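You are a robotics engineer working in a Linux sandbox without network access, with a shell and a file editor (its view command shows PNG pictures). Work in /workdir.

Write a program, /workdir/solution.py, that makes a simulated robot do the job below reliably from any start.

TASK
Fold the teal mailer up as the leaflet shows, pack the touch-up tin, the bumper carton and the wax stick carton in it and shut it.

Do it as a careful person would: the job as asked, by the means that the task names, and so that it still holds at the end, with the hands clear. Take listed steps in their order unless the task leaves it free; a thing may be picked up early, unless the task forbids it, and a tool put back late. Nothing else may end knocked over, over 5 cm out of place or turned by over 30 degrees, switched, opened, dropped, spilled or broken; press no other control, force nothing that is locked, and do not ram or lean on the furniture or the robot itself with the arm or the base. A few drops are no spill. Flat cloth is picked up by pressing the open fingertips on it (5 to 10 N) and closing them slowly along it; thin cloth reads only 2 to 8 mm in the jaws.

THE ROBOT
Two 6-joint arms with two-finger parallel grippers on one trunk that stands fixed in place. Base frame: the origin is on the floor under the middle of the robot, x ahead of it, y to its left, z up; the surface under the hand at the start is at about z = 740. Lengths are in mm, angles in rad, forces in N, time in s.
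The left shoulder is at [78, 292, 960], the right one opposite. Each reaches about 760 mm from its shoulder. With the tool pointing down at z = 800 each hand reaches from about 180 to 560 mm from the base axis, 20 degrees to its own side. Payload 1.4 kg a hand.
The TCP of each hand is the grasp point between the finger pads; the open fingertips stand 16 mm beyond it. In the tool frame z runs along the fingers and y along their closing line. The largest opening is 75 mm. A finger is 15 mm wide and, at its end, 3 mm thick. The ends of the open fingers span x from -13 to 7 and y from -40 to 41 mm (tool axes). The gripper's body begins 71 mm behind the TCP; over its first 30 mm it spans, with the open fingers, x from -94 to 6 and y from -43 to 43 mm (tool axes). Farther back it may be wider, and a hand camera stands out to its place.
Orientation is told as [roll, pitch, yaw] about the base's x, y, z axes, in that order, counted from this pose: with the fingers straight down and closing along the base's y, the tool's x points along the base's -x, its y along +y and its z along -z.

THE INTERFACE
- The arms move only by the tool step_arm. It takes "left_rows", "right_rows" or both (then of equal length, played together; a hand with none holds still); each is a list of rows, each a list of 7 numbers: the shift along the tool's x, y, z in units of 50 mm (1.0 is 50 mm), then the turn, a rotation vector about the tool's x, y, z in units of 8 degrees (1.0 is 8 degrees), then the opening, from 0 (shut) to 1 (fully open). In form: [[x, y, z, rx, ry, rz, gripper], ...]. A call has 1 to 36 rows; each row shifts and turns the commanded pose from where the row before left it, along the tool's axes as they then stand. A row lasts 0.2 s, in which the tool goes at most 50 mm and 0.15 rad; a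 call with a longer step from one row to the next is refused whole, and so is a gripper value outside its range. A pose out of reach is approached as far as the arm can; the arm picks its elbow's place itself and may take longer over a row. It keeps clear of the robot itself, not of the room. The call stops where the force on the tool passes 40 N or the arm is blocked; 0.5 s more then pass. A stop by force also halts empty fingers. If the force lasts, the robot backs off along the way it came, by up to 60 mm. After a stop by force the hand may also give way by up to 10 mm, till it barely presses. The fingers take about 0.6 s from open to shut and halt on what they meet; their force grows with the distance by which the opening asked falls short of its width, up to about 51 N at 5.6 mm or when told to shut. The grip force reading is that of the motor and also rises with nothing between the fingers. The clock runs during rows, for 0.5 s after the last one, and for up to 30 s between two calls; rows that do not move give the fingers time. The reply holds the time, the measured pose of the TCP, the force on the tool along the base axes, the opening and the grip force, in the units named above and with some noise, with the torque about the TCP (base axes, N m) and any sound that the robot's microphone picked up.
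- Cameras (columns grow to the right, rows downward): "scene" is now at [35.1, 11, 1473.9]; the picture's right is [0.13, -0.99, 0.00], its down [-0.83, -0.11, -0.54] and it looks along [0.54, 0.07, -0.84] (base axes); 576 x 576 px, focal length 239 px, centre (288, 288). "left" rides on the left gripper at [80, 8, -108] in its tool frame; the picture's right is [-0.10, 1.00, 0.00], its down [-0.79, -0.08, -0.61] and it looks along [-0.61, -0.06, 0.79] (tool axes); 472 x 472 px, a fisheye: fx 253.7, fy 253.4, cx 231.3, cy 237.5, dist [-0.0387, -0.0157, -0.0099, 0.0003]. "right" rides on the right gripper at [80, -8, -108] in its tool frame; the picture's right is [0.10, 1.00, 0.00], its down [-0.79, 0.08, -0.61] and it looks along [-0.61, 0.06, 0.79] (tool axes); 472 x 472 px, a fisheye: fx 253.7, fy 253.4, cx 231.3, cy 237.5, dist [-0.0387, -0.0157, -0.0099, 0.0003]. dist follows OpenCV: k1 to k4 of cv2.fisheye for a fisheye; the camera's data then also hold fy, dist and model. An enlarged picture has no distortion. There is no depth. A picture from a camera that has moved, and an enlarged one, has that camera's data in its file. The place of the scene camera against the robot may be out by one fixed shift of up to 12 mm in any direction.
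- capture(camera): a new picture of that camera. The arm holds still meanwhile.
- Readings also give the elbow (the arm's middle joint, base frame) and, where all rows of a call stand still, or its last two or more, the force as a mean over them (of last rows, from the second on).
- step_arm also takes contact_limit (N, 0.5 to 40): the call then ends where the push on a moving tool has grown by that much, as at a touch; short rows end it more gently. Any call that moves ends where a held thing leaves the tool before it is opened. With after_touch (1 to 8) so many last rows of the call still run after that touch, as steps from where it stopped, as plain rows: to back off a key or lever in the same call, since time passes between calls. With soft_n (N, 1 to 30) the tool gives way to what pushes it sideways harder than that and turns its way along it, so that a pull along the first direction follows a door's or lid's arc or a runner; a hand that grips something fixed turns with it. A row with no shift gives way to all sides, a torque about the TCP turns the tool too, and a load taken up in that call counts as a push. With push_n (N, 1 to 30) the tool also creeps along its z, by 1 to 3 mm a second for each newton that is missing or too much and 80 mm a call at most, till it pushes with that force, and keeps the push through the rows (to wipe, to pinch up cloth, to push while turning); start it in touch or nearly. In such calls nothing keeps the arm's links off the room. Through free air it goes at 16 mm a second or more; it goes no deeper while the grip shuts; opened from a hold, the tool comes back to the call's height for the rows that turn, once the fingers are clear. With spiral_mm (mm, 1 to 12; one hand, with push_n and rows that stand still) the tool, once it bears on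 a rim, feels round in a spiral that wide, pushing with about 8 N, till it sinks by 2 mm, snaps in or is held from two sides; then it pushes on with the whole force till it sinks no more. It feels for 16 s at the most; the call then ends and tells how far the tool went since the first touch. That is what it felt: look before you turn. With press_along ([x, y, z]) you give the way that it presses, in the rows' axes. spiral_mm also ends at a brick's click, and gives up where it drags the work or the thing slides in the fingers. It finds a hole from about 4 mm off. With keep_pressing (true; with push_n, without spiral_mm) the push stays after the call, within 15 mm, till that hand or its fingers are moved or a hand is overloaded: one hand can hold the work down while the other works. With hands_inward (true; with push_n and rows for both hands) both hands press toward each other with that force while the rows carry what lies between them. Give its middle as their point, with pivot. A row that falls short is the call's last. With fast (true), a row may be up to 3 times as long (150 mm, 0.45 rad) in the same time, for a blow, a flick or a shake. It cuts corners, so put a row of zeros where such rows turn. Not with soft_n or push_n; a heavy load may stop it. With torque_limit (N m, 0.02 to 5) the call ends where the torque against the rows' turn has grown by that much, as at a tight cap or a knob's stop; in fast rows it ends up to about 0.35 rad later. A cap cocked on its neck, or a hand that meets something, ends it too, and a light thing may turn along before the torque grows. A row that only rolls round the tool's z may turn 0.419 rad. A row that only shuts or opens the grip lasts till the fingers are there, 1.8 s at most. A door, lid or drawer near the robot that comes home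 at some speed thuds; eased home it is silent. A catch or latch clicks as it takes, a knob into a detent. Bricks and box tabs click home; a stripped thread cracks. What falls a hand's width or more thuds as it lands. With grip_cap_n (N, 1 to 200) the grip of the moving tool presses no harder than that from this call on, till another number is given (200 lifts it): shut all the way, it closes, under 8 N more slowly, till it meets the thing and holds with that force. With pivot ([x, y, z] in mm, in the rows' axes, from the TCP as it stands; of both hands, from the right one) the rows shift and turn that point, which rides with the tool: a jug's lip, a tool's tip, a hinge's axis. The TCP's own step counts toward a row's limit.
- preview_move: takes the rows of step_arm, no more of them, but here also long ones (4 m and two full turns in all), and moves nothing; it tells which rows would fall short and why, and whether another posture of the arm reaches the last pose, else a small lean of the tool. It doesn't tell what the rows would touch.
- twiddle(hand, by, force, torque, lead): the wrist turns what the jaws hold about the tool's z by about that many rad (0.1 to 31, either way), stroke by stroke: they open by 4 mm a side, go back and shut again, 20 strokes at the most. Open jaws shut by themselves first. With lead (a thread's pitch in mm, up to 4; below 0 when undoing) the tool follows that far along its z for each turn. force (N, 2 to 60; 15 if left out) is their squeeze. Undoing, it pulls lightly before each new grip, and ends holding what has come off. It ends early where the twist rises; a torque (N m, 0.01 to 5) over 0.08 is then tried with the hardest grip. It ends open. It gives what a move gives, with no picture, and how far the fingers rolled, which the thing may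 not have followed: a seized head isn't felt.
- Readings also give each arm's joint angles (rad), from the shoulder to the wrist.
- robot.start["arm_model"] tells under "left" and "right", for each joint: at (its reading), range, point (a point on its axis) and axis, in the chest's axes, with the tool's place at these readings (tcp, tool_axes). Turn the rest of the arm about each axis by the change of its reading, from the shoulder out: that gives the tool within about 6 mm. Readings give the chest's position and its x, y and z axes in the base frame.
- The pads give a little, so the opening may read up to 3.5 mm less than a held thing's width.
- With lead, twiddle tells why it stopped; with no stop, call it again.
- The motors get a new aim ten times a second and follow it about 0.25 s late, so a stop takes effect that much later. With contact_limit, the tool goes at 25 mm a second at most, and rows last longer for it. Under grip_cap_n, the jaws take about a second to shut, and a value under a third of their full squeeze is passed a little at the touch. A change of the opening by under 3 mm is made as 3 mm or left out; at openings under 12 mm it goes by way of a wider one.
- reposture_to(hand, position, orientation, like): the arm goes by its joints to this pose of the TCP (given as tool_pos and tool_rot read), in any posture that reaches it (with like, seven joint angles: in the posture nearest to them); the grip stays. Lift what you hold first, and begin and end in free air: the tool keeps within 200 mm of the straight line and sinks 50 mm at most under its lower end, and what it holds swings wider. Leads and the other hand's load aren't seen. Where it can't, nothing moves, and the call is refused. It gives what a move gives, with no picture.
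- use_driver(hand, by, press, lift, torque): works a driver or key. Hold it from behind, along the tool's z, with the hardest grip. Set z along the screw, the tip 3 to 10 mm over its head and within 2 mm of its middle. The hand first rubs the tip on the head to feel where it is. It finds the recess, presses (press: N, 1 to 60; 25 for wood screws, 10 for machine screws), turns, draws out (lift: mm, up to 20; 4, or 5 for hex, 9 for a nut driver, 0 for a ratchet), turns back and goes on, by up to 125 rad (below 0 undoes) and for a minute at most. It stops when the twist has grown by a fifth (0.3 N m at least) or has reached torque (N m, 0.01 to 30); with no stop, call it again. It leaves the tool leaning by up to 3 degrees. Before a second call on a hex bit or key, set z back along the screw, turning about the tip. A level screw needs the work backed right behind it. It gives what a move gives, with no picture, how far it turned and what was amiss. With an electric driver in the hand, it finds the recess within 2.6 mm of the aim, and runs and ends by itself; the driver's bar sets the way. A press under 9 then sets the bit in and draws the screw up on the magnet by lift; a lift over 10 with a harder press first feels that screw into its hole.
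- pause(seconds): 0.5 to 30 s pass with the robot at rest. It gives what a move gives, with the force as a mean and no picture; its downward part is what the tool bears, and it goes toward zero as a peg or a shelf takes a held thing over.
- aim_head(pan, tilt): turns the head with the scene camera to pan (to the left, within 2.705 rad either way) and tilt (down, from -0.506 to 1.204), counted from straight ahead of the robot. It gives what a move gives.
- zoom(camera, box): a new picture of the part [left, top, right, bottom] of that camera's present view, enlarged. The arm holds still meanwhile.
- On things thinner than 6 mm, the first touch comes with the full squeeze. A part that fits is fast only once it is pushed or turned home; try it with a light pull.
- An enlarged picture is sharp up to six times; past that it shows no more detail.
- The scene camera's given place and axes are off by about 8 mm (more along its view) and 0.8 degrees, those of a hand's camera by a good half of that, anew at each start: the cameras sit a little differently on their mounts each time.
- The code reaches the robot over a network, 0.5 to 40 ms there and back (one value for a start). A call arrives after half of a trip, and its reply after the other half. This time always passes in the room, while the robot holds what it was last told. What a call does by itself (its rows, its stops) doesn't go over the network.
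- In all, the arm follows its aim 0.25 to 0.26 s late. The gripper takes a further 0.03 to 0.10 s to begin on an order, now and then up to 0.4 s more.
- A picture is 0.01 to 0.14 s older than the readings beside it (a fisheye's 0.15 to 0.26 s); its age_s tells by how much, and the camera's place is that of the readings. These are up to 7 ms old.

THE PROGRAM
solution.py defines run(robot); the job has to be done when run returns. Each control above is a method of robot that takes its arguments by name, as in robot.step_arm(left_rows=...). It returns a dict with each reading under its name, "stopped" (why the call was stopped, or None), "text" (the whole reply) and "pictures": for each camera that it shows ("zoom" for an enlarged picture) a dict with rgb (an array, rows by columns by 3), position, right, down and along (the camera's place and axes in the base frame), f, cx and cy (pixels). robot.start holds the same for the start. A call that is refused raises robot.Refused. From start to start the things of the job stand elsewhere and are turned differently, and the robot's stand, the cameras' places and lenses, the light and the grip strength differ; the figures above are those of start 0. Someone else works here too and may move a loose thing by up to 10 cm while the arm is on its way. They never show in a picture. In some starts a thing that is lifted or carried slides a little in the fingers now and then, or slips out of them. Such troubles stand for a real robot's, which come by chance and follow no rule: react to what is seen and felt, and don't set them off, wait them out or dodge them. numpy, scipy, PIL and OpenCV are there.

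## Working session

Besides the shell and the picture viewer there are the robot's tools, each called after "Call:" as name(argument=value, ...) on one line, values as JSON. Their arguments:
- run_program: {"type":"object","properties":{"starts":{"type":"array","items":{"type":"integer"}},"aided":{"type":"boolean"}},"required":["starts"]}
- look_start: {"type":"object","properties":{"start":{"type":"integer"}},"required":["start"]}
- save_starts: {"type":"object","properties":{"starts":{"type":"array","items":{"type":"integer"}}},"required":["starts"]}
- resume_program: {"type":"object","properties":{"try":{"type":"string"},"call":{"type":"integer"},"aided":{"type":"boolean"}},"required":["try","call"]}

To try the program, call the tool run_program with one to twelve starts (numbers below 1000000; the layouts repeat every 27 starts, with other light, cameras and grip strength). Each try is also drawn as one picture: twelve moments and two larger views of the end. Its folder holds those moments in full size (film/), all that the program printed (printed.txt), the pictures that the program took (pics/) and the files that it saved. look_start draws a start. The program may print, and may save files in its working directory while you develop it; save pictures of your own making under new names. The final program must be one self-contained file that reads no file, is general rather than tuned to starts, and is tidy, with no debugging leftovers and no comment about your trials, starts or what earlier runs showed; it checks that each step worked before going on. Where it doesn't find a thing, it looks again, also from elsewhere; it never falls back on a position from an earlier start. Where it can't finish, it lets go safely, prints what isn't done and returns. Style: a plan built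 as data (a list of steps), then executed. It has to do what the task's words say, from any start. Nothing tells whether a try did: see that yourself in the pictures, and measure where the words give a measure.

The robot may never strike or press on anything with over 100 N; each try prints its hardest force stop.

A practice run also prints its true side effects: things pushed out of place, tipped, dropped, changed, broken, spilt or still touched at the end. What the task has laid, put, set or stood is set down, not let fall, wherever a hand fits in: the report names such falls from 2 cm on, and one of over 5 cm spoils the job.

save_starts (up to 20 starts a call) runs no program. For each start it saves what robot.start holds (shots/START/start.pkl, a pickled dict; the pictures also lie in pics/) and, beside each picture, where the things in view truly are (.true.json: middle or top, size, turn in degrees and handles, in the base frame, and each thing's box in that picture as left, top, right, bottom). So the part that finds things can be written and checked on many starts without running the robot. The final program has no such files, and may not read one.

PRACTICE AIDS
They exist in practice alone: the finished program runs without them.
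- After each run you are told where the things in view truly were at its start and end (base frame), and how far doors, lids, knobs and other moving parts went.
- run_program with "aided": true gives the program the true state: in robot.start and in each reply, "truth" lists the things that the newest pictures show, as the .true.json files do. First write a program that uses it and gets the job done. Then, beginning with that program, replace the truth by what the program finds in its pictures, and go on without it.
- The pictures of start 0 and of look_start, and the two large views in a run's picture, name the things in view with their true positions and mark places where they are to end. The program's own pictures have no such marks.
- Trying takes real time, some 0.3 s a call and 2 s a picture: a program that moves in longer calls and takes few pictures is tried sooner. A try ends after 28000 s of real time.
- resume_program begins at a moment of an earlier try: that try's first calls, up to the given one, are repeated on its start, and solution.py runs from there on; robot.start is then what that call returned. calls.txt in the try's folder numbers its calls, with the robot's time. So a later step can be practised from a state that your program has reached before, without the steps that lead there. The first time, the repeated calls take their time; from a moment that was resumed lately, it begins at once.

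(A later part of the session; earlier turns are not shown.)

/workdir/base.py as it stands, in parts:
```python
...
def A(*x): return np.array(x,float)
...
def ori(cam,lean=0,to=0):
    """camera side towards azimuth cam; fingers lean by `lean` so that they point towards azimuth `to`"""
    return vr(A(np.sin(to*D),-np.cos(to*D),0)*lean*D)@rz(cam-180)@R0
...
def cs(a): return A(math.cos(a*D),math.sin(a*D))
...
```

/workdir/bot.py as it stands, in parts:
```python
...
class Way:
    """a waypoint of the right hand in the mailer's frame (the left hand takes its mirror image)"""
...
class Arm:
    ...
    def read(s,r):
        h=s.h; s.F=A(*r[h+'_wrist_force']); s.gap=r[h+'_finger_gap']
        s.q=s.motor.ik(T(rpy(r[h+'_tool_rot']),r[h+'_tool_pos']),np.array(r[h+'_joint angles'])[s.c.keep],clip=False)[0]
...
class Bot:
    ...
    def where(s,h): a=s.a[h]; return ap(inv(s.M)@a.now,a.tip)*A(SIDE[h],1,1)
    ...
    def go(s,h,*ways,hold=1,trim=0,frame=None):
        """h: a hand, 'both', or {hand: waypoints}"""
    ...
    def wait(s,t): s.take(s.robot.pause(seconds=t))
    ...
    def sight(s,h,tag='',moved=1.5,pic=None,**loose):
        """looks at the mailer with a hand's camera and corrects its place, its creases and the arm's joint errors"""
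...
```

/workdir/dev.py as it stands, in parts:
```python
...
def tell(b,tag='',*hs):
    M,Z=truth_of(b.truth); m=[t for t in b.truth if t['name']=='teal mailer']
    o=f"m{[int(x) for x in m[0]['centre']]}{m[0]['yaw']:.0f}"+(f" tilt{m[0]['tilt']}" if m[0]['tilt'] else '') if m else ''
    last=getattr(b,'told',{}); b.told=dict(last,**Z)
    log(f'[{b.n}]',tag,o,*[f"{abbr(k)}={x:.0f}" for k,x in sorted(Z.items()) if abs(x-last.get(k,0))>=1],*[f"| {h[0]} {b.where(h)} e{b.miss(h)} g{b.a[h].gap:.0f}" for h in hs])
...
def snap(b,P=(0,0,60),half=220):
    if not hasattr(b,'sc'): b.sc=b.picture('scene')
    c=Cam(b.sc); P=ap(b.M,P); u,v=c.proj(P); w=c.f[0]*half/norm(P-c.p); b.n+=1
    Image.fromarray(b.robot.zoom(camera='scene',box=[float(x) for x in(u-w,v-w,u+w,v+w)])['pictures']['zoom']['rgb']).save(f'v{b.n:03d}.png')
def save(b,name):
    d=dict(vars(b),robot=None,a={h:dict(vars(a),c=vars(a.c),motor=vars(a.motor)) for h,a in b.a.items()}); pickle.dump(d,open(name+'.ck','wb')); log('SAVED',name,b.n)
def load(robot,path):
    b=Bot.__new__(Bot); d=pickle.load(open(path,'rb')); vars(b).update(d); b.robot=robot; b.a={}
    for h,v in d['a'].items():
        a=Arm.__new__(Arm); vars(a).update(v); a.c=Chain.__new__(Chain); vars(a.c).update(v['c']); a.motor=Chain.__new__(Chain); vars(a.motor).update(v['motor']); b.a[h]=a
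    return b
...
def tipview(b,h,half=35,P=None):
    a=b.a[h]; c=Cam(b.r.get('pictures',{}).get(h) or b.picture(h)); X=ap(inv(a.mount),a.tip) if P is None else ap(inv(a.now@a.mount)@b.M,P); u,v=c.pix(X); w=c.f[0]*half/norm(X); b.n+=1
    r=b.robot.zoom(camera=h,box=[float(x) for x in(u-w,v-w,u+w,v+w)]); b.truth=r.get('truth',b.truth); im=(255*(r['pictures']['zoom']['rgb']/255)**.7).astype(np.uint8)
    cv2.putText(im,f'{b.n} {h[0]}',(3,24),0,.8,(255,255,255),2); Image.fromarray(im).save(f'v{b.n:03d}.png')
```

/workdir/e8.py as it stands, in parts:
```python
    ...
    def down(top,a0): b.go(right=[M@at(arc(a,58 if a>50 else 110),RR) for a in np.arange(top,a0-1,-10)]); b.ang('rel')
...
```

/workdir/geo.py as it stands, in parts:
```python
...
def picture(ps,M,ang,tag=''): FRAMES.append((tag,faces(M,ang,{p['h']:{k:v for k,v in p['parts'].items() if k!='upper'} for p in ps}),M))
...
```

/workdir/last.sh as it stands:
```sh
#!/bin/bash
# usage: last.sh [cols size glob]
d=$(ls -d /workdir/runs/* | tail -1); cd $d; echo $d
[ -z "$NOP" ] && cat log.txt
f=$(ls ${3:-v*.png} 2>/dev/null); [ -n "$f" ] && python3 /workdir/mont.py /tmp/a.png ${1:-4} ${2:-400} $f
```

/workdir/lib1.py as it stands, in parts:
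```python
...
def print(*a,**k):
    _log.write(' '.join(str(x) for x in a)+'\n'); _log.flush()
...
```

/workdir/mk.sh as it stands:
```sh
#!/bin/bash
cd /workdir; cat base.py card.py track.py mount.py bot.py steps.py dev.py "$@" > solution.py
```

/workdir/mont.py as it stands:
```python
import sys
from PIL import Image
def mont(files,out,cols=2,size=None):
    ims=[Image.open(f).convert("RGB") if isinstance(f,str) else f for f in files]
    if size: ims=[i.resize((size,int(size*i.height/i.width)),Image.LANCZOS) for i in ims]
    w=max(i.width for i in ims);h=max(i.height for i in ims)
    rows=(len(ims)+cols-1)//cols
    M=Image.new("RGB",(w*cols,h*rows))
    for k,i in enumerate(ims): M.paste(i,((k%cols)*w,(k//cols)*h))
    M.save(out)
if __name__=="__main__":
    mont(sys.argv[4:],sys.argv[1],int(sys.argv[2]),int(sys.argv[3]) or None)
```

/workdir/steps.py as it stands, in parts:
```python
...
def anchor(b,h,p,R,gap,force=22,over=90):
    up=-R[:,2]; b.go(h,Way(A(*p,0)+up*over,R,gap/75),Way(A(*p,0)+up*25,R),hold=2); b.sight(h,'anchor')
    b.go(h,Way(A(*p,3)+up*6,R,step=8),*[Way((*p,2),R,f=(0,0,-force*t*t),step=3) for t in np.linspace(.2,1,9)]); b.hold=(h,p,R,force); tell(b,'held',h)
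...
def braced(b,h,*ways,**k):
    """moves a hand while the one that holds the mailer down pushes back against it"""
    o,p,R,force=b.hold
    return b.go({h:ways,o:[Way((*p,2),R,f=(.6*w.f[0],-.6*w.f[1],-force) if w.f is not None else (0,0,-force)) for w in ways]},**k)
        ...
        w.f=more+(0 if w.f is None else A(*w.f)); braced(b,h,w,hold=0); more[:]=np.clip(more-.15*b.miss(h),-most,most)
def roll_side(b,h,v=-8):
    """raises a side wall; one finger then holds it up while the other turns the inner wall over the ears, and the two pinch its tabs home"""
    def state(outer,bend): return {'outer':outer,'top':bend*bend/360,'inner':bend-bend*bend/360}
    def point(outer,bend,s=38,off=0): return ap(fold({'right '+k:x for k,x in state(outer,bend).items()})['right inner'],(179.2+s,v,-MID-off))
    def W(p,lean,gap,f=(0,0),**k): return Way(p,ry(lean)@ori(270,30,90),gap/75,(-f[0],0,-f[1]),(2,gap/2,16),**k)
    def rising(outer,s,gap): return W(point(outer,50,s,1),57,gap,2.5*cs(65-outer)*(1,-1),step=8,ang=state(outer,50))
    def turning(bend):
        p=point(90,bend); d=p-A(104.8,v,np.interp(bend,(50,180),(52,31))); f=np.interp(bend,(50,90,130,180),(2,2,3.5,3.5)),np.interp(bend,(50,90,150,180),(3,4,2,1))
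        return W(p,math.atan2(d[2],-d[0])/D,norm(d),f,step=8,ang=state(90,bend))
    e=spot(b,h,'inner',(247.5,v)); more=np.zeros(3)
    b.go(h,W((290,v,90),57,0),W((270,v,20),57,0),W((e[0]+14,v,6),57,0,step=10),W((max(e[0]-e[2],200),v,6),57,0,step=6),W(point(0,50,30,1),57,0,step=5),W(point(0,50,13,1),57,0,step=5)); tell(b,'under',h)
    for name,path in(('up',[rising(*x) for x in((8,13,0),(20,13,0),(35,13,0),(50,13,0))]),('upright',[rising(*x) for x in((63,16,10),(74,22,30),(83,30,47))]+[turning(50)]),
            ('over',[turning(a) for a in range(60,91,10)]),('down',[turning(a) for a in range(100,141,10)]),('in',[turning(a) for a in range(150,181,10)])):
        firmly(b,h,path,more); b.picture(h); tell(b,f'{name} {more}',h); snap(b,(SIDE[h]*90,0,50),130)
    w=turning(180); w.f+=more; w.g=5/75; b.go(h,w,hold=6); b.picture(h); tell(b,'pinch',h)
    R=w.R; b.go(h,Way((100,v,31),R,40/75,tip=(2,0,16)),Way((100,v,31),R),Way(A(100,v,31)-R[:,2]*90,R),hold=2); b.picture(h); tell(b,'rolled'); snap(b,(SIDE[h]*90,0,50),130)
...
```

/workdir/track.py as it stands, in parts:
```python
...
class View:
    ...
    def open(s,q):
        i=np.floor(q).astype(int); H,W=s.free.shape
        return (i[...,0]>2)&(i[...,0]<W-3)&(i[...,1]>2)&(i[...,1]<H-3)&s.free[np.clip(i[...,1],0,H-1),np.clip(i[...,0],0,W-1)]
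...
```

Call:
resume_program(try="048_start0", call=206, aided=true)

```text
start 0: the program ran to its end; ended at 462 s after 100 calls; force stops 0; side effects: kit box is still touched; picture: runs/057_start0/film.png
truly, at the start (base frame, mm): teal mailer middle [440.0, 57.0, 741.0], turned -71.0 degrees; touch-up tin middle [645.0, 437.0, 751.0], turned 155.0 degrees; teal mailer inside top [444.0, 58.0, 743.0], turned -71.0 degrees; bumper carton middle [640.0, -152.0, 750.0], turned 142.0 degrees; wax stick carton middle [466.0, -243.0, 749.0], turned 179.0 degrees; teal mailer right front ear middle [397.0, -91.0, 741.0], turned to -0.0 degrees (shut 90.0, open 0.0); teal mailer front wall middle [355.0, 26.0, 741.0], turned to 0.0 degrees (shut 90.0, open 0.0); teal mailer left front ear middle [314.0, 145.0, 741.0], turned to -0.0 degrees (shut 90.0, open 0.0); teal mailer right outer wall middle [486.0, -74.0, 741.0], turned to -0.0 degrees (shut 90.0, open 0.0); teal mailer right wall top middle [498.0, -109.0, 741.0], turned to 0.0 degrees (shut 90.0, open 0.0); teal mailer left wall top middle [382.0, 222.0, 741.0], turned to 0.0 degrees (shut 90.0, open 0.0); teal mailer left outer wall middle [394.0, 187.0, 741.0], turned to -0.0 degrees (shut 90.0, open 0.0); teal mailer left inner wall middle [369.0, 258.0, 741.0], turned to 0.0 degrees (shut 90.0, open 0.0); teal mailer right inner wall middle [511.0, -144.0, 741.0], turned to 0.0 degrees (shut 90.0, open 0.0); teal mailer left back ear middle [483.0, 204.0, 741.0], turned to 0.0 degrees (shut 90.0, open 0.0); teal mailer right back ear middle [566.0, -32.0, 741.0], turned to 0.0 degrees (shut 90.0, open 0.0)
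truly, at the end (base frame, mm): teal mailer middle [391.0, -4.0, 741.0], turned -85.0 degrees; touch-up tin middle [645.0, 437.0, 751.0], turned 155.0 degrees; teal mailer inside top [395.0, -3.0, 743.0], turned -85.0 degrees; bumper carton middle [640.0, -152.0, 750.0], turned 142.0 degrees; wax stick carton middle [501.0, -250.0, 749.0], turned 178.0 degrees; teal mailer right back ear middle [439.0, -106.0, 779.0], turned to 76.5 degrees (shut 90.0, open 0.0); teal mailer right front ear middle [360.0, -112.0, 779.0], turned to 76.9 degrees (shut 90.0, open 0.0); teal mailer left inner wall middle [380.0, 117.0, 822.0], turned to 66.2 degrees (shut 90.0, open 0.0); teal mailer back wall middle [454.0, 2.0, 775.0], turned to 77.9 degrees (shut 90.0, open 0.0); teal mailer right outer wall middle [403.0, -141.0, 742.0], turned to 0.0 degrees (shut 90.0, open 0.0); teal mailer left front ear middle [342.0, 98.0, 779.0], turned to 76.9 degrees (shut 90.0, open 0.0); teal mailer front wall middle [327.0, -9.0, 775.0], turned to 77.3 degrees (shut 90.0, open 0.0); teal mailer left wall top middle [378.0, 143.0, 799.0], turned to 25.5 degrees (shut 90.0, open 0.0); teal mailer left outer wall middle [380.0, 121.0, 769.0], turned to 51.4 degrees (shut 90.0, open 0.0); teal mailer right wall top middle [406.0, -179.0, 742.0], turned to 2.5 degrees (shut 90.0, open 0.0); teal mailer right lid wing middle [468.0, -112.0, 865.0], turned to 29.2 degrees (shut 90.0, open 0.0)
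truly, parts that move: teal mailer right front ear turns from 90 (shut) to 0 (open) degrees: -0 at the start, -0 to 77 on the way, 76.9 at the end; teal mailer front wall turns from 90 (shut) to 0 (open) degrees: 0 at the start, 0 to 92.5 on the way, 77.3 at the end; teal mailer left front ear turns from 90 (shut) to 0 (open) degrees: -0 at the start, -0 to 103.9 on the way, 76.9 at the end; teal mailer right outer wall turns from 90 (shut) to 0 (open) degrees: -0 at the start, -0 to 7.5 on the way, 0 at the end; teal mailer right wall top turns from 90 (shut) to 0 (open) degrees: 0 at the start, 0 to 15.3 on the way, 2.5 at the end; teal mailer left wall top turns from 90 (shut) to 0 (open) degrees: 0 at the start, -0.6 to 52.2 on the way, 25.5 at the end; teal mailer left outer wall turns from 90 (shut) to 0 (open) degrees: -0 at the start, -0 to 93.4 on the way, 51.4 at the end; teal mailer left inner wall turns from 90 (shut) to 0 (open) degrees: 0 at the start, 0 to 116.3 on the way, 66.2 at the end
```

```bash
cd /workdir; ./last.sh 5 320
```

```text
/workdir/runs/057_start0
[209] see r lift 138 0.85 [-1.  -1.4  1.2]
[209] bend 2 m[389, -5, 741]-85
[211] in m[390, -5, 741]-85 | r [240.5  -9.2   1.6] e[-6.9 -4.2  0.1] g75
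[214] 25 m[390, -5, 741]-85 ri=13 rt=13 | r [234.   -8.3  30.7] e[-6.8 -3.3 -0.2] g75
[216] 49 m[390, -5, 741]-85 ri=42 rt=15 | r [210.7  -7.7  52.5] e[-13.   -2.7  -1.2] g62
[218] 72 m[390, -5, 741]-85 ri=54 ro=7 | r [188.7 -13.6  57.9] e[-10.3  -8.6 -10. ] g57
[222] see r lift 190 0.88 [-0.3  2.7 -0.4] ri:30/26 rt:0/2
[222] bend 33 m[390, -5, 741]-85 ri=26 ro=-0 rt=2
[227] see r anchor 164 0.79 [ 4.8 -0.4 -3.2] rt:0/2 ri:30/26
[228] held m[391, -4, 741]-85 | r [54.   9.7 -0.1] e[ 4.  -4.3 -2.1] g29
[231] see l lift 128 0.88 [-1.9 -4.9  1.7] rt:0/2 lfe:73/76
[231] bend -0 m[391, -4, 741]-85
[233] in m[391, -4, 741]-85 | l [241.6  -6.    0.6] e[-5.9 -1.   1.6] g75
[236] 24 m[391, -4, 741]-85 li=13 lt=13 | l [235.3  -5.2  31.8] e[-6.1 -0.2  2.3] g75
[238] 48 m[391, -4, 741]-85 li=36 lo=9 lt=16 | l [204.9  -7.8  52.7] e[-19.4  -2.8  -0.6] g60
[240] 72 m[391, -4, 741]-85 li=42 lo=13 lt=18 | l [191.8 -10.8  62.4] e[-7.1 -5.8 -5.4] g54
[244] see l lift 166 0.88 [-0.6  1.9 -0.2] li:25/20 lt:0/5 rt:0/2
[244] bend 29 m[391, -4, 741]-85 li=20 lo=0 lt=5
[247] see l wall 216 0.84 [ 2.7 -2.2 -0.6] rt:0/2 ri:30/26 lbe:72/74
[254] pushed m[390, -4, 741]-85 back=86 lw=6 lid=-0 tuck=-4 | l [ 78.7  68.1 119.8] e[ 0.7 10.8 -0.3] g0
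[256] see l rest 228 0.87 [-2.   2.2 -0. ] rt:0/2 ri:30/26 lbe:72/74
[256] rest m[390, -4, 741]-85 back=84 lw=1 lid=2
[259] see l wall 185 0.83 [ 1.3 -0.3  0.5] lfe:73/76 rt:0/2 lt:0/5 li:25/20
[266] pushed m[391, -4, 741]-85 front=92 lfe=77 | l [ 93.9 -72.6  49.1] e[ 3.9 -6.5 -1.3] g0
[268] see l rest 234 0.89 [-1.5  0.   0.1] lfe:73/76 rt:0/2 lt:0/5 li:25/20
[268] rest m[391, -4, 741]-85 front=81 lfe=76
SAVED c9 269
[270] under m[391, -4, 741]-85 li=29 lo=7 lt=11 | l [191.4  -7.7  10.9] e[2.1 0.3 0.2] g0
[275] up [ 0.   0.4 -1.4] m[391, -4, 741]-85 back=79 front=79 lbe=79 lfe=78 li=25 lo=53 | l [151.9 -13.6  72.8] e[ 0.4 -5.6 -0.3] g0
[281] upright [-1.1  0.2 -0.4] m[391, -4, 741]-85 back=77 front=76 lbe=90 lfe=90 li=40 lo=90 lt=17 | l [78.2 -8.7 93.9] e[ 3.9 -0.7 -8.7] g59
[287] over [-1.2  0.8 -0.5] m[391, -4, 741]-85 lbe=101 lfe=101 li=53 lo=93 lt=36 | l [61.9 -8.6 78.3] e[-0.8 -0.6  0.3] g53
[294] down [ 0.   0.8 -2. ] m[391, -4, 741]-85 lbe=95 lfe=96 li=90 lo=91 lt=49 | l [70.7 -7.2 47.9] e[-1.5  0.8  1.9] g35
[300] in [ 1.5 -0.1 -5. ] m[391, -4, 741]-85 lbe=89 lfe=89 li=115 lo=90 lt=47 | l [91.6 -5.5 40.9] e[-3.4  2.5  8.8] g18
[303] pinch m[391, -4, 741]-85 li=116 | l [92.2 -5.7 40.8] e[-2.9  2.3  8.7] g17
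[305] rolled m[391, -4, 741]-85 lfe=77 li=66 lo=51 lt=26
SAVED c10 306
```

View /tmp/a.png

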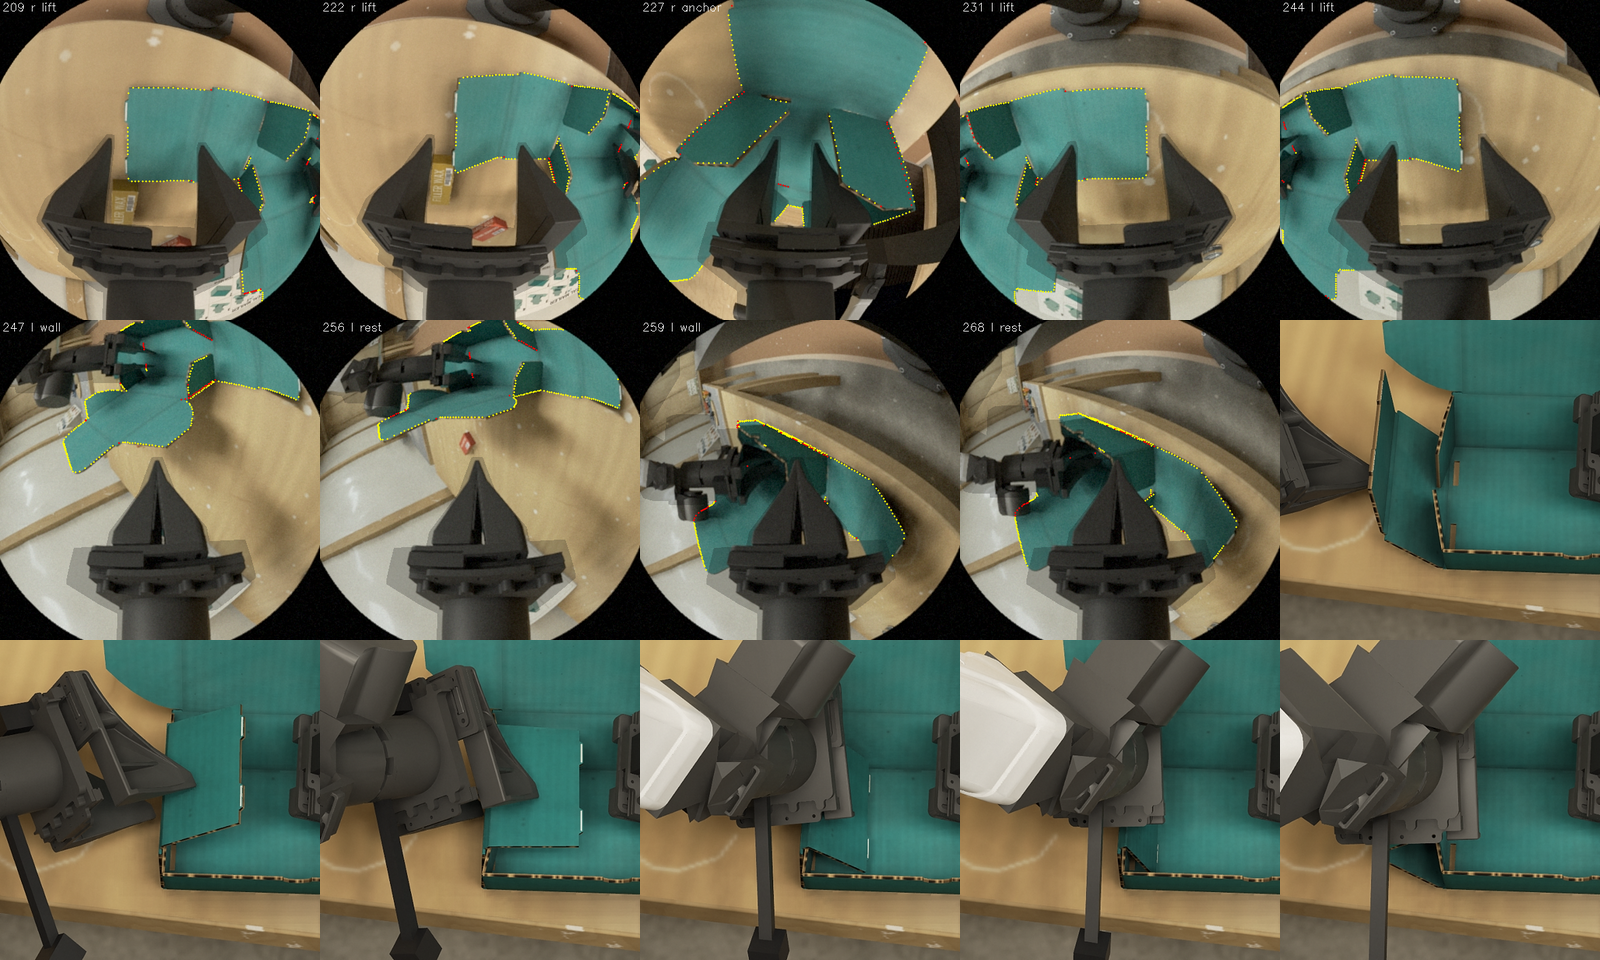

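```bash
cd /workdir/runs/057_start0; ls pics | tail -40 | tr '\n' ' '; tail -12 calls.txt | cut -c1-200; cd /workdir; python3 - <<'E'
from PIL import Image
import numpy as np,glob
fs=sorted(glob.glob('/workdir/runs/057_start0/pics/*left.png'))[-6:]
print(fs)
ims=[Image.fromarray((255*(np.array(Image.open(f).convert('RGB'))/255)**.6).astype(np.uint8)).crop((110,90,370,350)).resize((520,520),Image.BICUBIC) for f in fs]
W=Image.new('RGB',(1560,1040))
for i,m in enumerate(ims): W.paste(m,(i%3*520,i//3*520))
W.save('/tmp/a.png')
E
```

```text
294_left.json 294_left.png 297_left.json 297_left.png 304_left.json 304_left.png 306_left.json 306_left.png 310_left.json 310_left.png 317_left.json 317_left.png 319_left.json 319_left.png 327_left.json 327_left.png 328_zoom.json 328_zoom.png 333_left.json 333_left.png 334_zoom.json 334_zoom.png 339_left.json 339_left.png 340_zoom.json 340_zoom.png 346_left.json 346_left.png 347_zoom.json 347_zoom.png 352_left.json 352_left.png 353_zoom.json 353_zoom.png 355_left.json 355_left.png 357_left.json 357_left.png 358_zoom.json 358_zoom.png 295 453.0 s zoom
296 454.0 s step_arm
297 455.2 s step_arm
298 456.5 s step_arm
299 457.2 s step_arm
300 457.2 s capture
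301 457.2 s zoom
302 459.4 s step_arm
303 459.4 s capture
304 461.6 s step_arm
305 461.6 s capture
306 461.6 s zoom
['/workdir/runs/057_start0/pics/333_left.png', '/workdir/runs/057_start0/pics/339_left.png', '/workdir/runs/057_start0/pics/346_left.png', '/workdir/runs/057_start0/pics/352_left.png', '/workdir/runs/057_start0/pics/355_left.png', '/workdir/runs/057_start0/pics/357_left.png']
```

View /tmp/a.png

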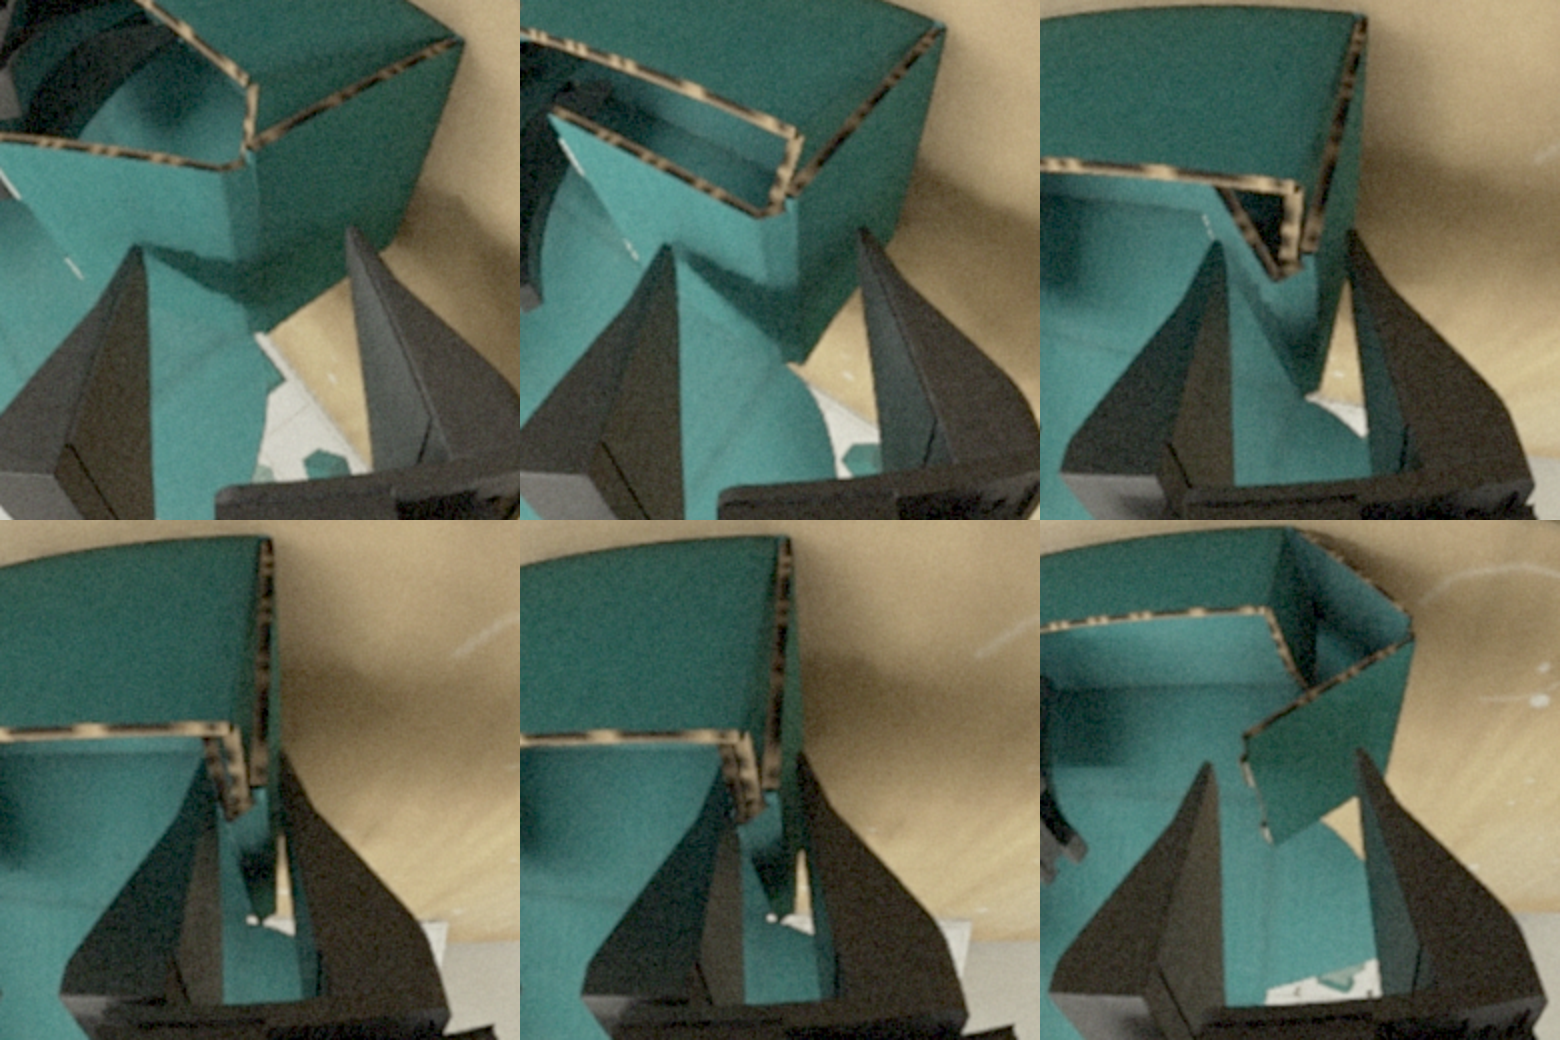

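```bash
cd /workdir
python3 - <<'E'
s=open('/workdir/steps.py').read()
s=s.replace("    w=turning(180); w.f+=more; w.g=5/75;","    if stop: return\n    w=turning(180); w.f+=more; w.g=5/75;").replace("def roll_side(b,h,v=-8):","def roll_side(b,h,v=-8,stop=False):")
open('/workdir/steps.py','w').write(s)
E
cat > e21.py <<'E'
def main(robot):
    b=load(robot,'/workdir/runs/057_start0/c9.ck'); h='left'
    global snap; snap=lambda *a,**k:None
    roll_side(b,h,stop=True); save(b,'c10')
    R=ori(270,30,90); p=b.where(h); p=A(100,-8,p[2])
    for f in(5,12,20):
        b.go(h,Way(p,R,8/75,(0,0,-f),(2,0,16)),hold=4); b.picture(h); tell(b,f'pull {f} {b.r[h+"_gripper_force"]}',h)
    b.go(h,Way(p,R,24/75,None,(2,0,16)),hold=3); b.picture(h); tell(b,'loose',h)
    R=ori(270,38,90)
    b.go(h,Way((99,10,30),R,24/75,None,(2,0,16),step=4),Way((99,10,10),R,24/75,None,(2,0,16),step=4),hold=3); b.picture(h); tell(b,'low',h)
    for f in(8,16,24):
        b.go(h,Way((99,10,8),R,24/75,(0,0,-f),(2,0,16)),hold=3); b.picture(h); tell(b,f'palm {f}',h)
    for g in(18,12,6):
        b.go(h,Way((99,10,8),R,g/75,(0,0,-20),(2,0,16)),hold=4); b.picture(h); tell(b,f'shut {g} {b.r[h+"_gripper_force"]}',h)
    tipview(b,h,60)
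    b.go(h,Way((99,10,12),R,40/75,None,(2,0,16)),hold=4); b.picture(h); tell(b,'open',h)
E
./mk.sh e21.py
```

```text
(no output)
```

Call:
resume_program(try="057_start0", call=269, aided=true)

```text
start 0: the program ran to its end; ended at 478 s after 53 calls; force stops 0; side effects: kit box is still touched; kit box left inner is still touched; kit box left roll is still touched; picture: runs/058_start0/film.png
truly, at the start (base frame, mm): teal mailer middle [440.0, 57.0, 741.0], turned -71.0 degrees; touch-up tin middle [645.0, 437.0, 751.0], turned 155.0 degrees; teal mailer inside top [444.0, 58.0, 743.0], turned -71.0 degrees; bumper carton middle [640.0, -152.0, 750.0], turned 142.0 degrees; wax stick carton middle [466.0, -243.0, 749.0], turned 179.0 degrees; teal mailer right front ear middle [397.0, -91.0, 741.0], turned to -0.0 degrees (shut 90.0, open 0.0); teal mailer front wall middle [355.0, 26.0, 741.0], turned to 0.0 degrees (shut 90.0, open 0.0); teal mailer left front ear middle [314.0, 145.0, 741.0], turned to -0.0 degrees (shut 90.0, open 0.0); teal mailer right outer wall middle [486.0, -74.0, 741.0], turned to -0.0 degrees (shut 90.0, open 0.0); teal mailer right wall top middle [498.0, -109.0, 741.0], turned to 0.0 degrees (shut 90.0, open 0.0); teal mailer left wall top middle [382.0, 222.0, 741.0], turned to 0.0 degrees (shut 90.0, open 0.0); teal mailer left outer wall middle [394.0, 187.0, 741.0], turned to -0.0 degrees (shut 90.0, open 0.0); teal mailer left inner wall middle [369.0, 258.0, 741.0], turned to 0.0 degrees (shut 90.0, open 0.0); teal mailer right inner wall middle [511.0, -144.0, 741.0], turned to 0.0 degrees (shut 90.0, open 0.0); teal mailer left back ear middle [483.0, 204.0, 741.0], turned to 0.0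 degrees (shut 90.0, open 0.0); teal mailer right back ear middle [566.0, -32.0, 741.0], turned to 0.0 degrees (shut 90.0, open 0.0)
truly, at the end (base frame, mm): teal mailer middle [391.0, -3.0, 741.0], turned -85.0 degrees; touch-up tin middle [645.0, 437.0, 751.0], turned 155.0 degrees; teal mailer inside top [395.0, -3.0, 743.0], turned -85.0 degrees; bumper carton middle [640.0, -152.0, 750.0], turned 142.0 degrees; wax stick carton middle [501.0, -250.0, 749.0], turned 178.0 degrees; teal mailer left inner wall middle [385.0, 80.0, 785.0], turned to 98.1 degrees (shut 90.0, open 0.0); teal mailer left outer wall middle [383.0, 101.0, 776.0], turned to 88.6 degrees (shut 90.0, open 0.0); teal mailer left front ear middle [347.0, 94.0, 778.0], turned to 89.2 degrees (shut 90.0, open 0.0); teal mailer left wall top middle [383.0, 99.0, 813.0], turned to 54.7 degrees (shut 90.0, open 0.0); teal mailer right back ear middle [437.0, -106.0, 778.0], turned to 76.5 degrees (shut 90.0, open 0.0); teal mailer right front ear middle [362.0, -111.0, 778.0], turned to 76.9 degrees (shut 90.0, open 0.0); teal mailer back wall middle [453.0, 2.0, 776.0], turned to 80.8 degrees (shut 90.0, open 0.0); teal mailer right outer wall middle [402.0, -141.0, 742.0], turned to 0.0 degrees (shut 90.0, open 0.0); teal mailer front wall middle [330.0, -8.0, 775.0], turned to 80.8 degrees (shut 90.0, open 0.0); teal mailer right wall top middle [405.0, -178.0, 742.0], turned to 2.5 degrees (shut 90.0, open 0.0); teal mailer left lid wing middle [455.0, 120.0, 864.0], turned to 1.3 degrees (shut 90.0, open 0.0)
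truly, parts that move: teal mailer right front ear turns from 90 (shut) to 0 (open) degrees: -0 at the start, -0 to 77 on the way, 76.9 at the end; teal mailer front wall turns from 90 (shut) to 0 (open) degrees: 0 at the start, 0 to 92.5 on the way, 80.8 at the end; teal mailer left front ear turns from 90 (shut) to 0 (open) degrees: -0 at the start, -0 to 102.6 on the way, 89.2 at the end; teal mailer right outer wall turns from 90 (shut) to 0 (open) degrees: -0 at the start, -0 to 7.5 on the way, 0 at the end; teal mailer right wall top turns from 90 (shut) to 0 (open) degrees: 0 at the start, 0 to 15.3 on the way, 2.5 at the end; teal mailer left wall top turns from 90 (shut) to 0 (open) degrees: 0 at the start, -0.6 to 58.5 on the way, 54.7 at the end; teal mailer left outer wall turns from 90 (shut) to 0 (open) degrees: -0 at the start, -0 to 93.1 on the way, 88.6 at the end; teal mailer left inner wall turns from 90 (shut) to 0 (open) degrees: 0 at the start, 0 to 121.3 on the way, 98.1 at the end
```

```bash
cd /workdir; ./last.sh 2 600
```

```text
/workdir/runs/058_start0
[270] under m[391, -4, 741]-85 li=29 lo=7 lt=10 | l [191.8  -6.2  11.2] e[2.5 1.8 0.6] g0
[275] up [ 0.1  0.5 -1.4] m[391, -4, 741]-85 back=79 front=78 lbe=79 lfe=78 li=26 lo=53 | l [151.2 -14.6  73.5] e[-0.3 -6.6  0.3] g0
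[280] upright [-1.3  0.3 -0.3] m[391, -4, 741]-85 back=77 front=76 lbe=90 lfe=90 li=39 lo=90 lt=17 | l [78.5 -9.5 94.5] e[ 4.2 -1.5 -8. ] g59
[285] over [-1.1  0.8 -0.5] m[391, -4, 741]-85 lbe=101 lfe=100 li=54 lo=93 lt=35 | l [61.8 -8.5 78.2] e[-0.9 -0.5  0.2] g53
[291] down [ 0.1  0.6 -2.3] m[391, -4, 741]-85 lbe=98 lfe=98 li=90 lt=50 | l [70.9 -6.7 48.9] e[-1.4  1.3  2.9] g32
[296] in [ 1.6 -0.4 -5. ] m[391, -4, 741]-85 lbe=89 lfe=89 li=114 lo=90 lt=46 | l [91.5 -5.5 42.3] e[-3.6  2.5 10.2] g18
SAVED c10 296
[298] pull 5 36.4 m[391, -4, 741]-85 lt=49 | l [96.2 -6.5 42.1] e[-3.8  1.5 -0.2] g17
[300] pull 12 35.2 m[391, -4, 741]-85 | l [97.2 -7.9 40.7] e[-2.8  0.1 -1.6] g16
[302] pull 20 32.6 m[391, -4, 741]-85 | l [97.8 -9.9 39. ] e[-2.2 -1.9 -3.3] g16
[304] loose m[391, -4, 741]-85 li=117 lt=44 | l [ 94.  -11.4  30.7] e[ -6.   -3.4 -11.6] g23
[306] low m[391, -3, 741]-85 li=121 | l [95.   3.1 15.6] e[-4.  -6.9  5.6] g23
[308] palm 8 m[391, -3, 741]-85 li=120 lt=46 | l [95.7  2.1 13.9] e[-3.3 -7.9  5.9] g23
[310] palm 16 m[391, -3, 741]-85 li=119 lt=47 | l [97.8 -1.2  9.9] e[ -1.2 -11.2   1.9] g22
[312] palm 24 m[391, -3, 741]-85 li=117 | l [99.1 -4.2  5.6] e[  0.1 -14.2  -2.4] g25
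[314] shut 18 3.9 m[391, -3, 741]-85 li=119 lt=53 | l [101.4  -2.8   6.2] e[  2.4 -12.8  -1.8] g17
!! 315 stopped in row 1 (left hand): the held thing left the tool; the commanded pose is now the measured one
[316] shut 12 3.1 m[391, -3, 741]-85 li=120 lt=55 | l [99.4  2.6 14.7] e[-0.  0.  0.] g14
[318] shut 6 31.3 m[391, -3, 741]-85 li=121 lt=58 | l [104.   -1.2   6.9] e[  5.  -11.2  -1.1] g8
[322] open m[391, -3, 741]-85 li=98 lo=89 lt=55 | l [88.8  4.9 16.2] e[-10.2  -5.1   4.2] g39
```

```bash
cd /workdir; cat > e22.py <<'E'
def main(robot):
    b=load(robot,'/workdir/runs/045_start0/c7.ck'); h='right'; u=0
    anchor(b,'left',(174,2),ori(0,35,180),44,26,110)
    def W(a,off=0,f=0,r=50,**k):
        c,s=cs(a); off+=4.5; R=ori(350,np.interp(a,(60,140),(7,25)),np.interp(a,(60,140),(90,125)))
        return Way((u,-56.4-r*c-off*s,r*s-off*c),R,0,(0,f*s,f*c),**k)
    w=W(b.ang['front'],12); b.go(h,Way(w.p+A(0,0,110),w.R,0),Way(w.p+A(0,0,50),w.R),hold=2); b.sight(h,'front',front=8); now=b.ang['front']
    b.go(h,W(now,12,step=8),W(now))
    braced(b,h,*[W(a,f=3,step=10,ang={'front':a}) for a in np.linspace(now,140,8)[1:]]); b.picture(h); tell(b,140,h)
    for a,f in((145,6),(148,10),(151,15),(154,20),(157,26),(160,32)):
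        b.go(h,W(a,f=f,ang={'front':a}),hold=2); b.picture(h); tell(b,f,h)
    snap(b,half=180)
    b.wait(8); b.picture(h); tell(b,'waited',h)
    b.go(h,W(155,f=15),W(150,f=6),W(145))
    braced(b,h,*[W(a,ang={'front':max(a,90)}) for a in np.linspace(145,72,7)[1:]]); w=W(72,5); b.go(h,Way(w.p+A(0,0,60),w.R),hold=2); b.sight(h,'rest',front=10); tell(b,'rest')
E
./mk.sh e22.py
```

```text
(no output)
```

Call:
resume_program(try="045_start0", call=149, aided=true)

```text
start 0: the program ran to its end; ended at 270 s after 27 calls; force stops 0; side effects: kit box left roll is still touched; kit box left inner is still touched; picture: runs/059_start0/film.png
truly, at the start (base frame, mm): teal mailer middle [440.0, 57.0, 741.0], turned -71.0 degrees; touch-up tin middle [645.0, 437.0, 751.0], turned 155.0 degrees; teal mailer inside top [444.0, 58.0, 743.0], turned -71.0 degrees; bumper carton middle [640.0, -152.0, 750.0], turned 142.0 degrees; wax stick carton middle [466.0, -243.0, 749.0], turned 179.0 degrees; teal mailer right front ear middle [397.0, -91.0, 741.0], turned to -0.0 degrees (shut 90.0, open 0.0); teal mailer front wall middle [355.0, 26.0, 741.0], turned to 0.0 degrees (shut 90.0, open 0.0); teal mailer left front ear middle [314.0, 145.0, 741.0], turned to -0.0 degrees (shut 90.0, open 0.0); teal mailer right outer wall middle [486.0, -74.0, 741.0], turned to -0.0 degrees (shut 90.0, open 0.0); teal mailer right wall top middle [498.0, -109.0, 741.0], turned to 0.0 degrees (shut 90.0, open 0.0); teal mailer left wall top middle [382.0, 222.0, 741.0], turned to 0.0 degrees (shut 90.0, open 0.0); teal mailer left outer wall middle [394.0, 187.0, 741.0], turned to -0.0 degrees (shut 90.0, open 0.0); teal mailer left inner wall middle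 [369.0, 258.0, 741.0], turned to 0.0 degrees (shut 90.0, open 0.0); teal mailer right inner wall middle [511.0, -144.0, 741.0], turned to 0.0 degrees (shut 90.0, open 0.0); teal mailer left back ear middle [483.0, 204.0, 741.0], turned to 0.0 degrees (shut 90.0, open 0.0); teal mailer right back ear middle [566.0, -32.0, 741.0], turned to 0.0 degrees (shut 90.0, open 0.0)
truly, at the end (base frame, mm): teal mailer middle [389.0, -5.0, 742.0], turned -85.0 degrees; touch-up tin middle [645.0, 437.0, 751.0], turned 155.0 degrees; teal mailer inside top [393.0, -4.0, 743.0], turned -85.0 degrees; bumper carton middle [640.0, -152.0, 750.0], turned 142.0 degrees; wax stick carton middle [501.0, -250.0, 749.0], turned 178.0 degrees; teal mailer left wall top middle [374.0, 171.0, 741.0], turned to -0.7 degrees (shut 90.0, open 0.0); teal mailer left inner wall middle [371.0, 208.0, 742.0], turned to 1.1 degrees (shut 90.0, open 0.0); teal mailer left outer wall middle [377.0, 133.0, 741.0], turned to -0.0 degrees (shut 90.0, open 0.0); teal mailer left back ear middle [444.0, 126.0, 773.0], turned to -4.6 degrees (shut 90.0, open 0.0); teal mailer front wall middle [337.0, -9.0, 775.0], turned to 97.1 degrees (shut 90.0, open 0.0); teal mailer left front ear middle [310.0, 107.0, 777.0], turned to -44.0 degrees (shut 90.0, open 0.0); teal mailer left lid wing middle [457.0, 119.0, 863.0], turned to 0.0 degrees (shut 90.0, open 0.0); teal mailer right front ear middle [330.0, -128.0, 777.0], turned to -44.0 degrees (shut 90.0, open 0.0); teal mailer lid middle [467.0, 2.0, 864.0], turned to 4.5 degrees (shut 90.0, open 0.0); teal mailer back wall middle [453.0, 1.0, 775.0], turned to 78.0 degrees (shut 90.0, open 0.0); teal mailer right lid wing middle [465.0, -113.0, 865.0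], turned to 29.4 degrees (shut 90.0, open 0.0)
truly, parts that move: teal mailer right front ear turns from 90 (shut) to 0 (open) degrees: -0 at the start, -78.8 to -0 on the way, -44 at the end; teal mailer front wall turns from 90 (shut) to 0 (open) degrees: 0 at the start, 0 to 162.9 on the way, 97.1 at the end; teal mailer left front ear turns from 90 (shut) to 0 (open) degrees: -0 at the start, -78.8 to -0 on the way, -44 at the end; teal mailer right outer wall turns from 90 (shut) to 0 (open) degrees: -0 at the start, -0 to -0 on the way, 0 at the end; teal mailer right wall top turns from 90 (shut) to 0 (open) degrees: 0 at the start, 0 to 0 on the way, 0 at the end; teal mailer left wall top turns from 90 (shut) to 0 (open) degrees: 0 at the start, -0.7 to 0 on the way, -0.7 at the end; teal mailer left outer wall turns from 90 (shut) to 0 (open) degrees: -0 at the start, -0 to 0.1 on the way, -0 at the end; teal mailer left inner wall turns from 90 (shut) to 0 (open) degrees: 0 at the start, 0 to 1.1 on the way, 1.1 at the end
```

```bash
cd /workdir; ./last.sh 4 400
```

```text
/workdir/runs/059_start0
[151] see l anchor 157 0.81 [ 2.4 -1.5  0.5] lbe:0/-5
[152] held m[389, -5, 742]-85 | l [181.5  -3.2  -2.9] e[ 7.5 -5.2 -4.9] g44
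[154] see r front 180 0.87 [ 0.3 -3.1  0.8] lbe:0/-5
[157] 140 m[389, -5, 742]-85 front=135 | r [  3.7 -25.4  35.3] e[ 3.7 -4.4 -0.3] g0
[159] 6 m[389, -5, 741]-85 front=138 lfe=-4 rfe=-4 | r [  3.8 -23.8  32.4] e[ 3.8 -5.8  0. ] g0
[161] 10 m[389, -5, 741]-85 front=141 lfe=-8 rfe=-8 | r [  4.1 -22.   30.2] e[ 4.1 -5.6 -0.1] g0
[163] 15 m[389, -5, 741]-85 front=144 lfe=-15 rfe=-15 | r [  4.2 -20.2  27.4] e[ 4.2 -5.4 -0.8] g0
[165] 20 m[389, -5, 741]-85 front=147 lfe=-22 rfe=-22 | r [  4.6 -19.2  24.8] e[ 4.6 -5.7 -1.1] g0
[167] 26 m[389, -5, 741]-85 front=150 lfe=-30 rfe=-30 | r [  4.7 -18.2  21.6] e[ 4.7 -6.1 -2.1] g0
[169] 32 m[389, -5, 741]-85 front=153 lfe=-39 rfe=-39 | r [  6.3 -19.1  15.3] e[ 6.3 -8.1 -6. ] g0
[172] waited m[389, -5, 741]-85 front=163 lfe=-79 rfe=-79 | r [  5.  -14.4  12.1] e[ 5.  -3.4 -9.2] g0
[176] see r rest 165 0.65 [ 0.2  2.1 -0.3] lbe:0/-5 lfe:0/-44 rfe:0/-44
[176] rest m[389, -5, 742]-85 front=97 lfe=-44 rfe=-44
```

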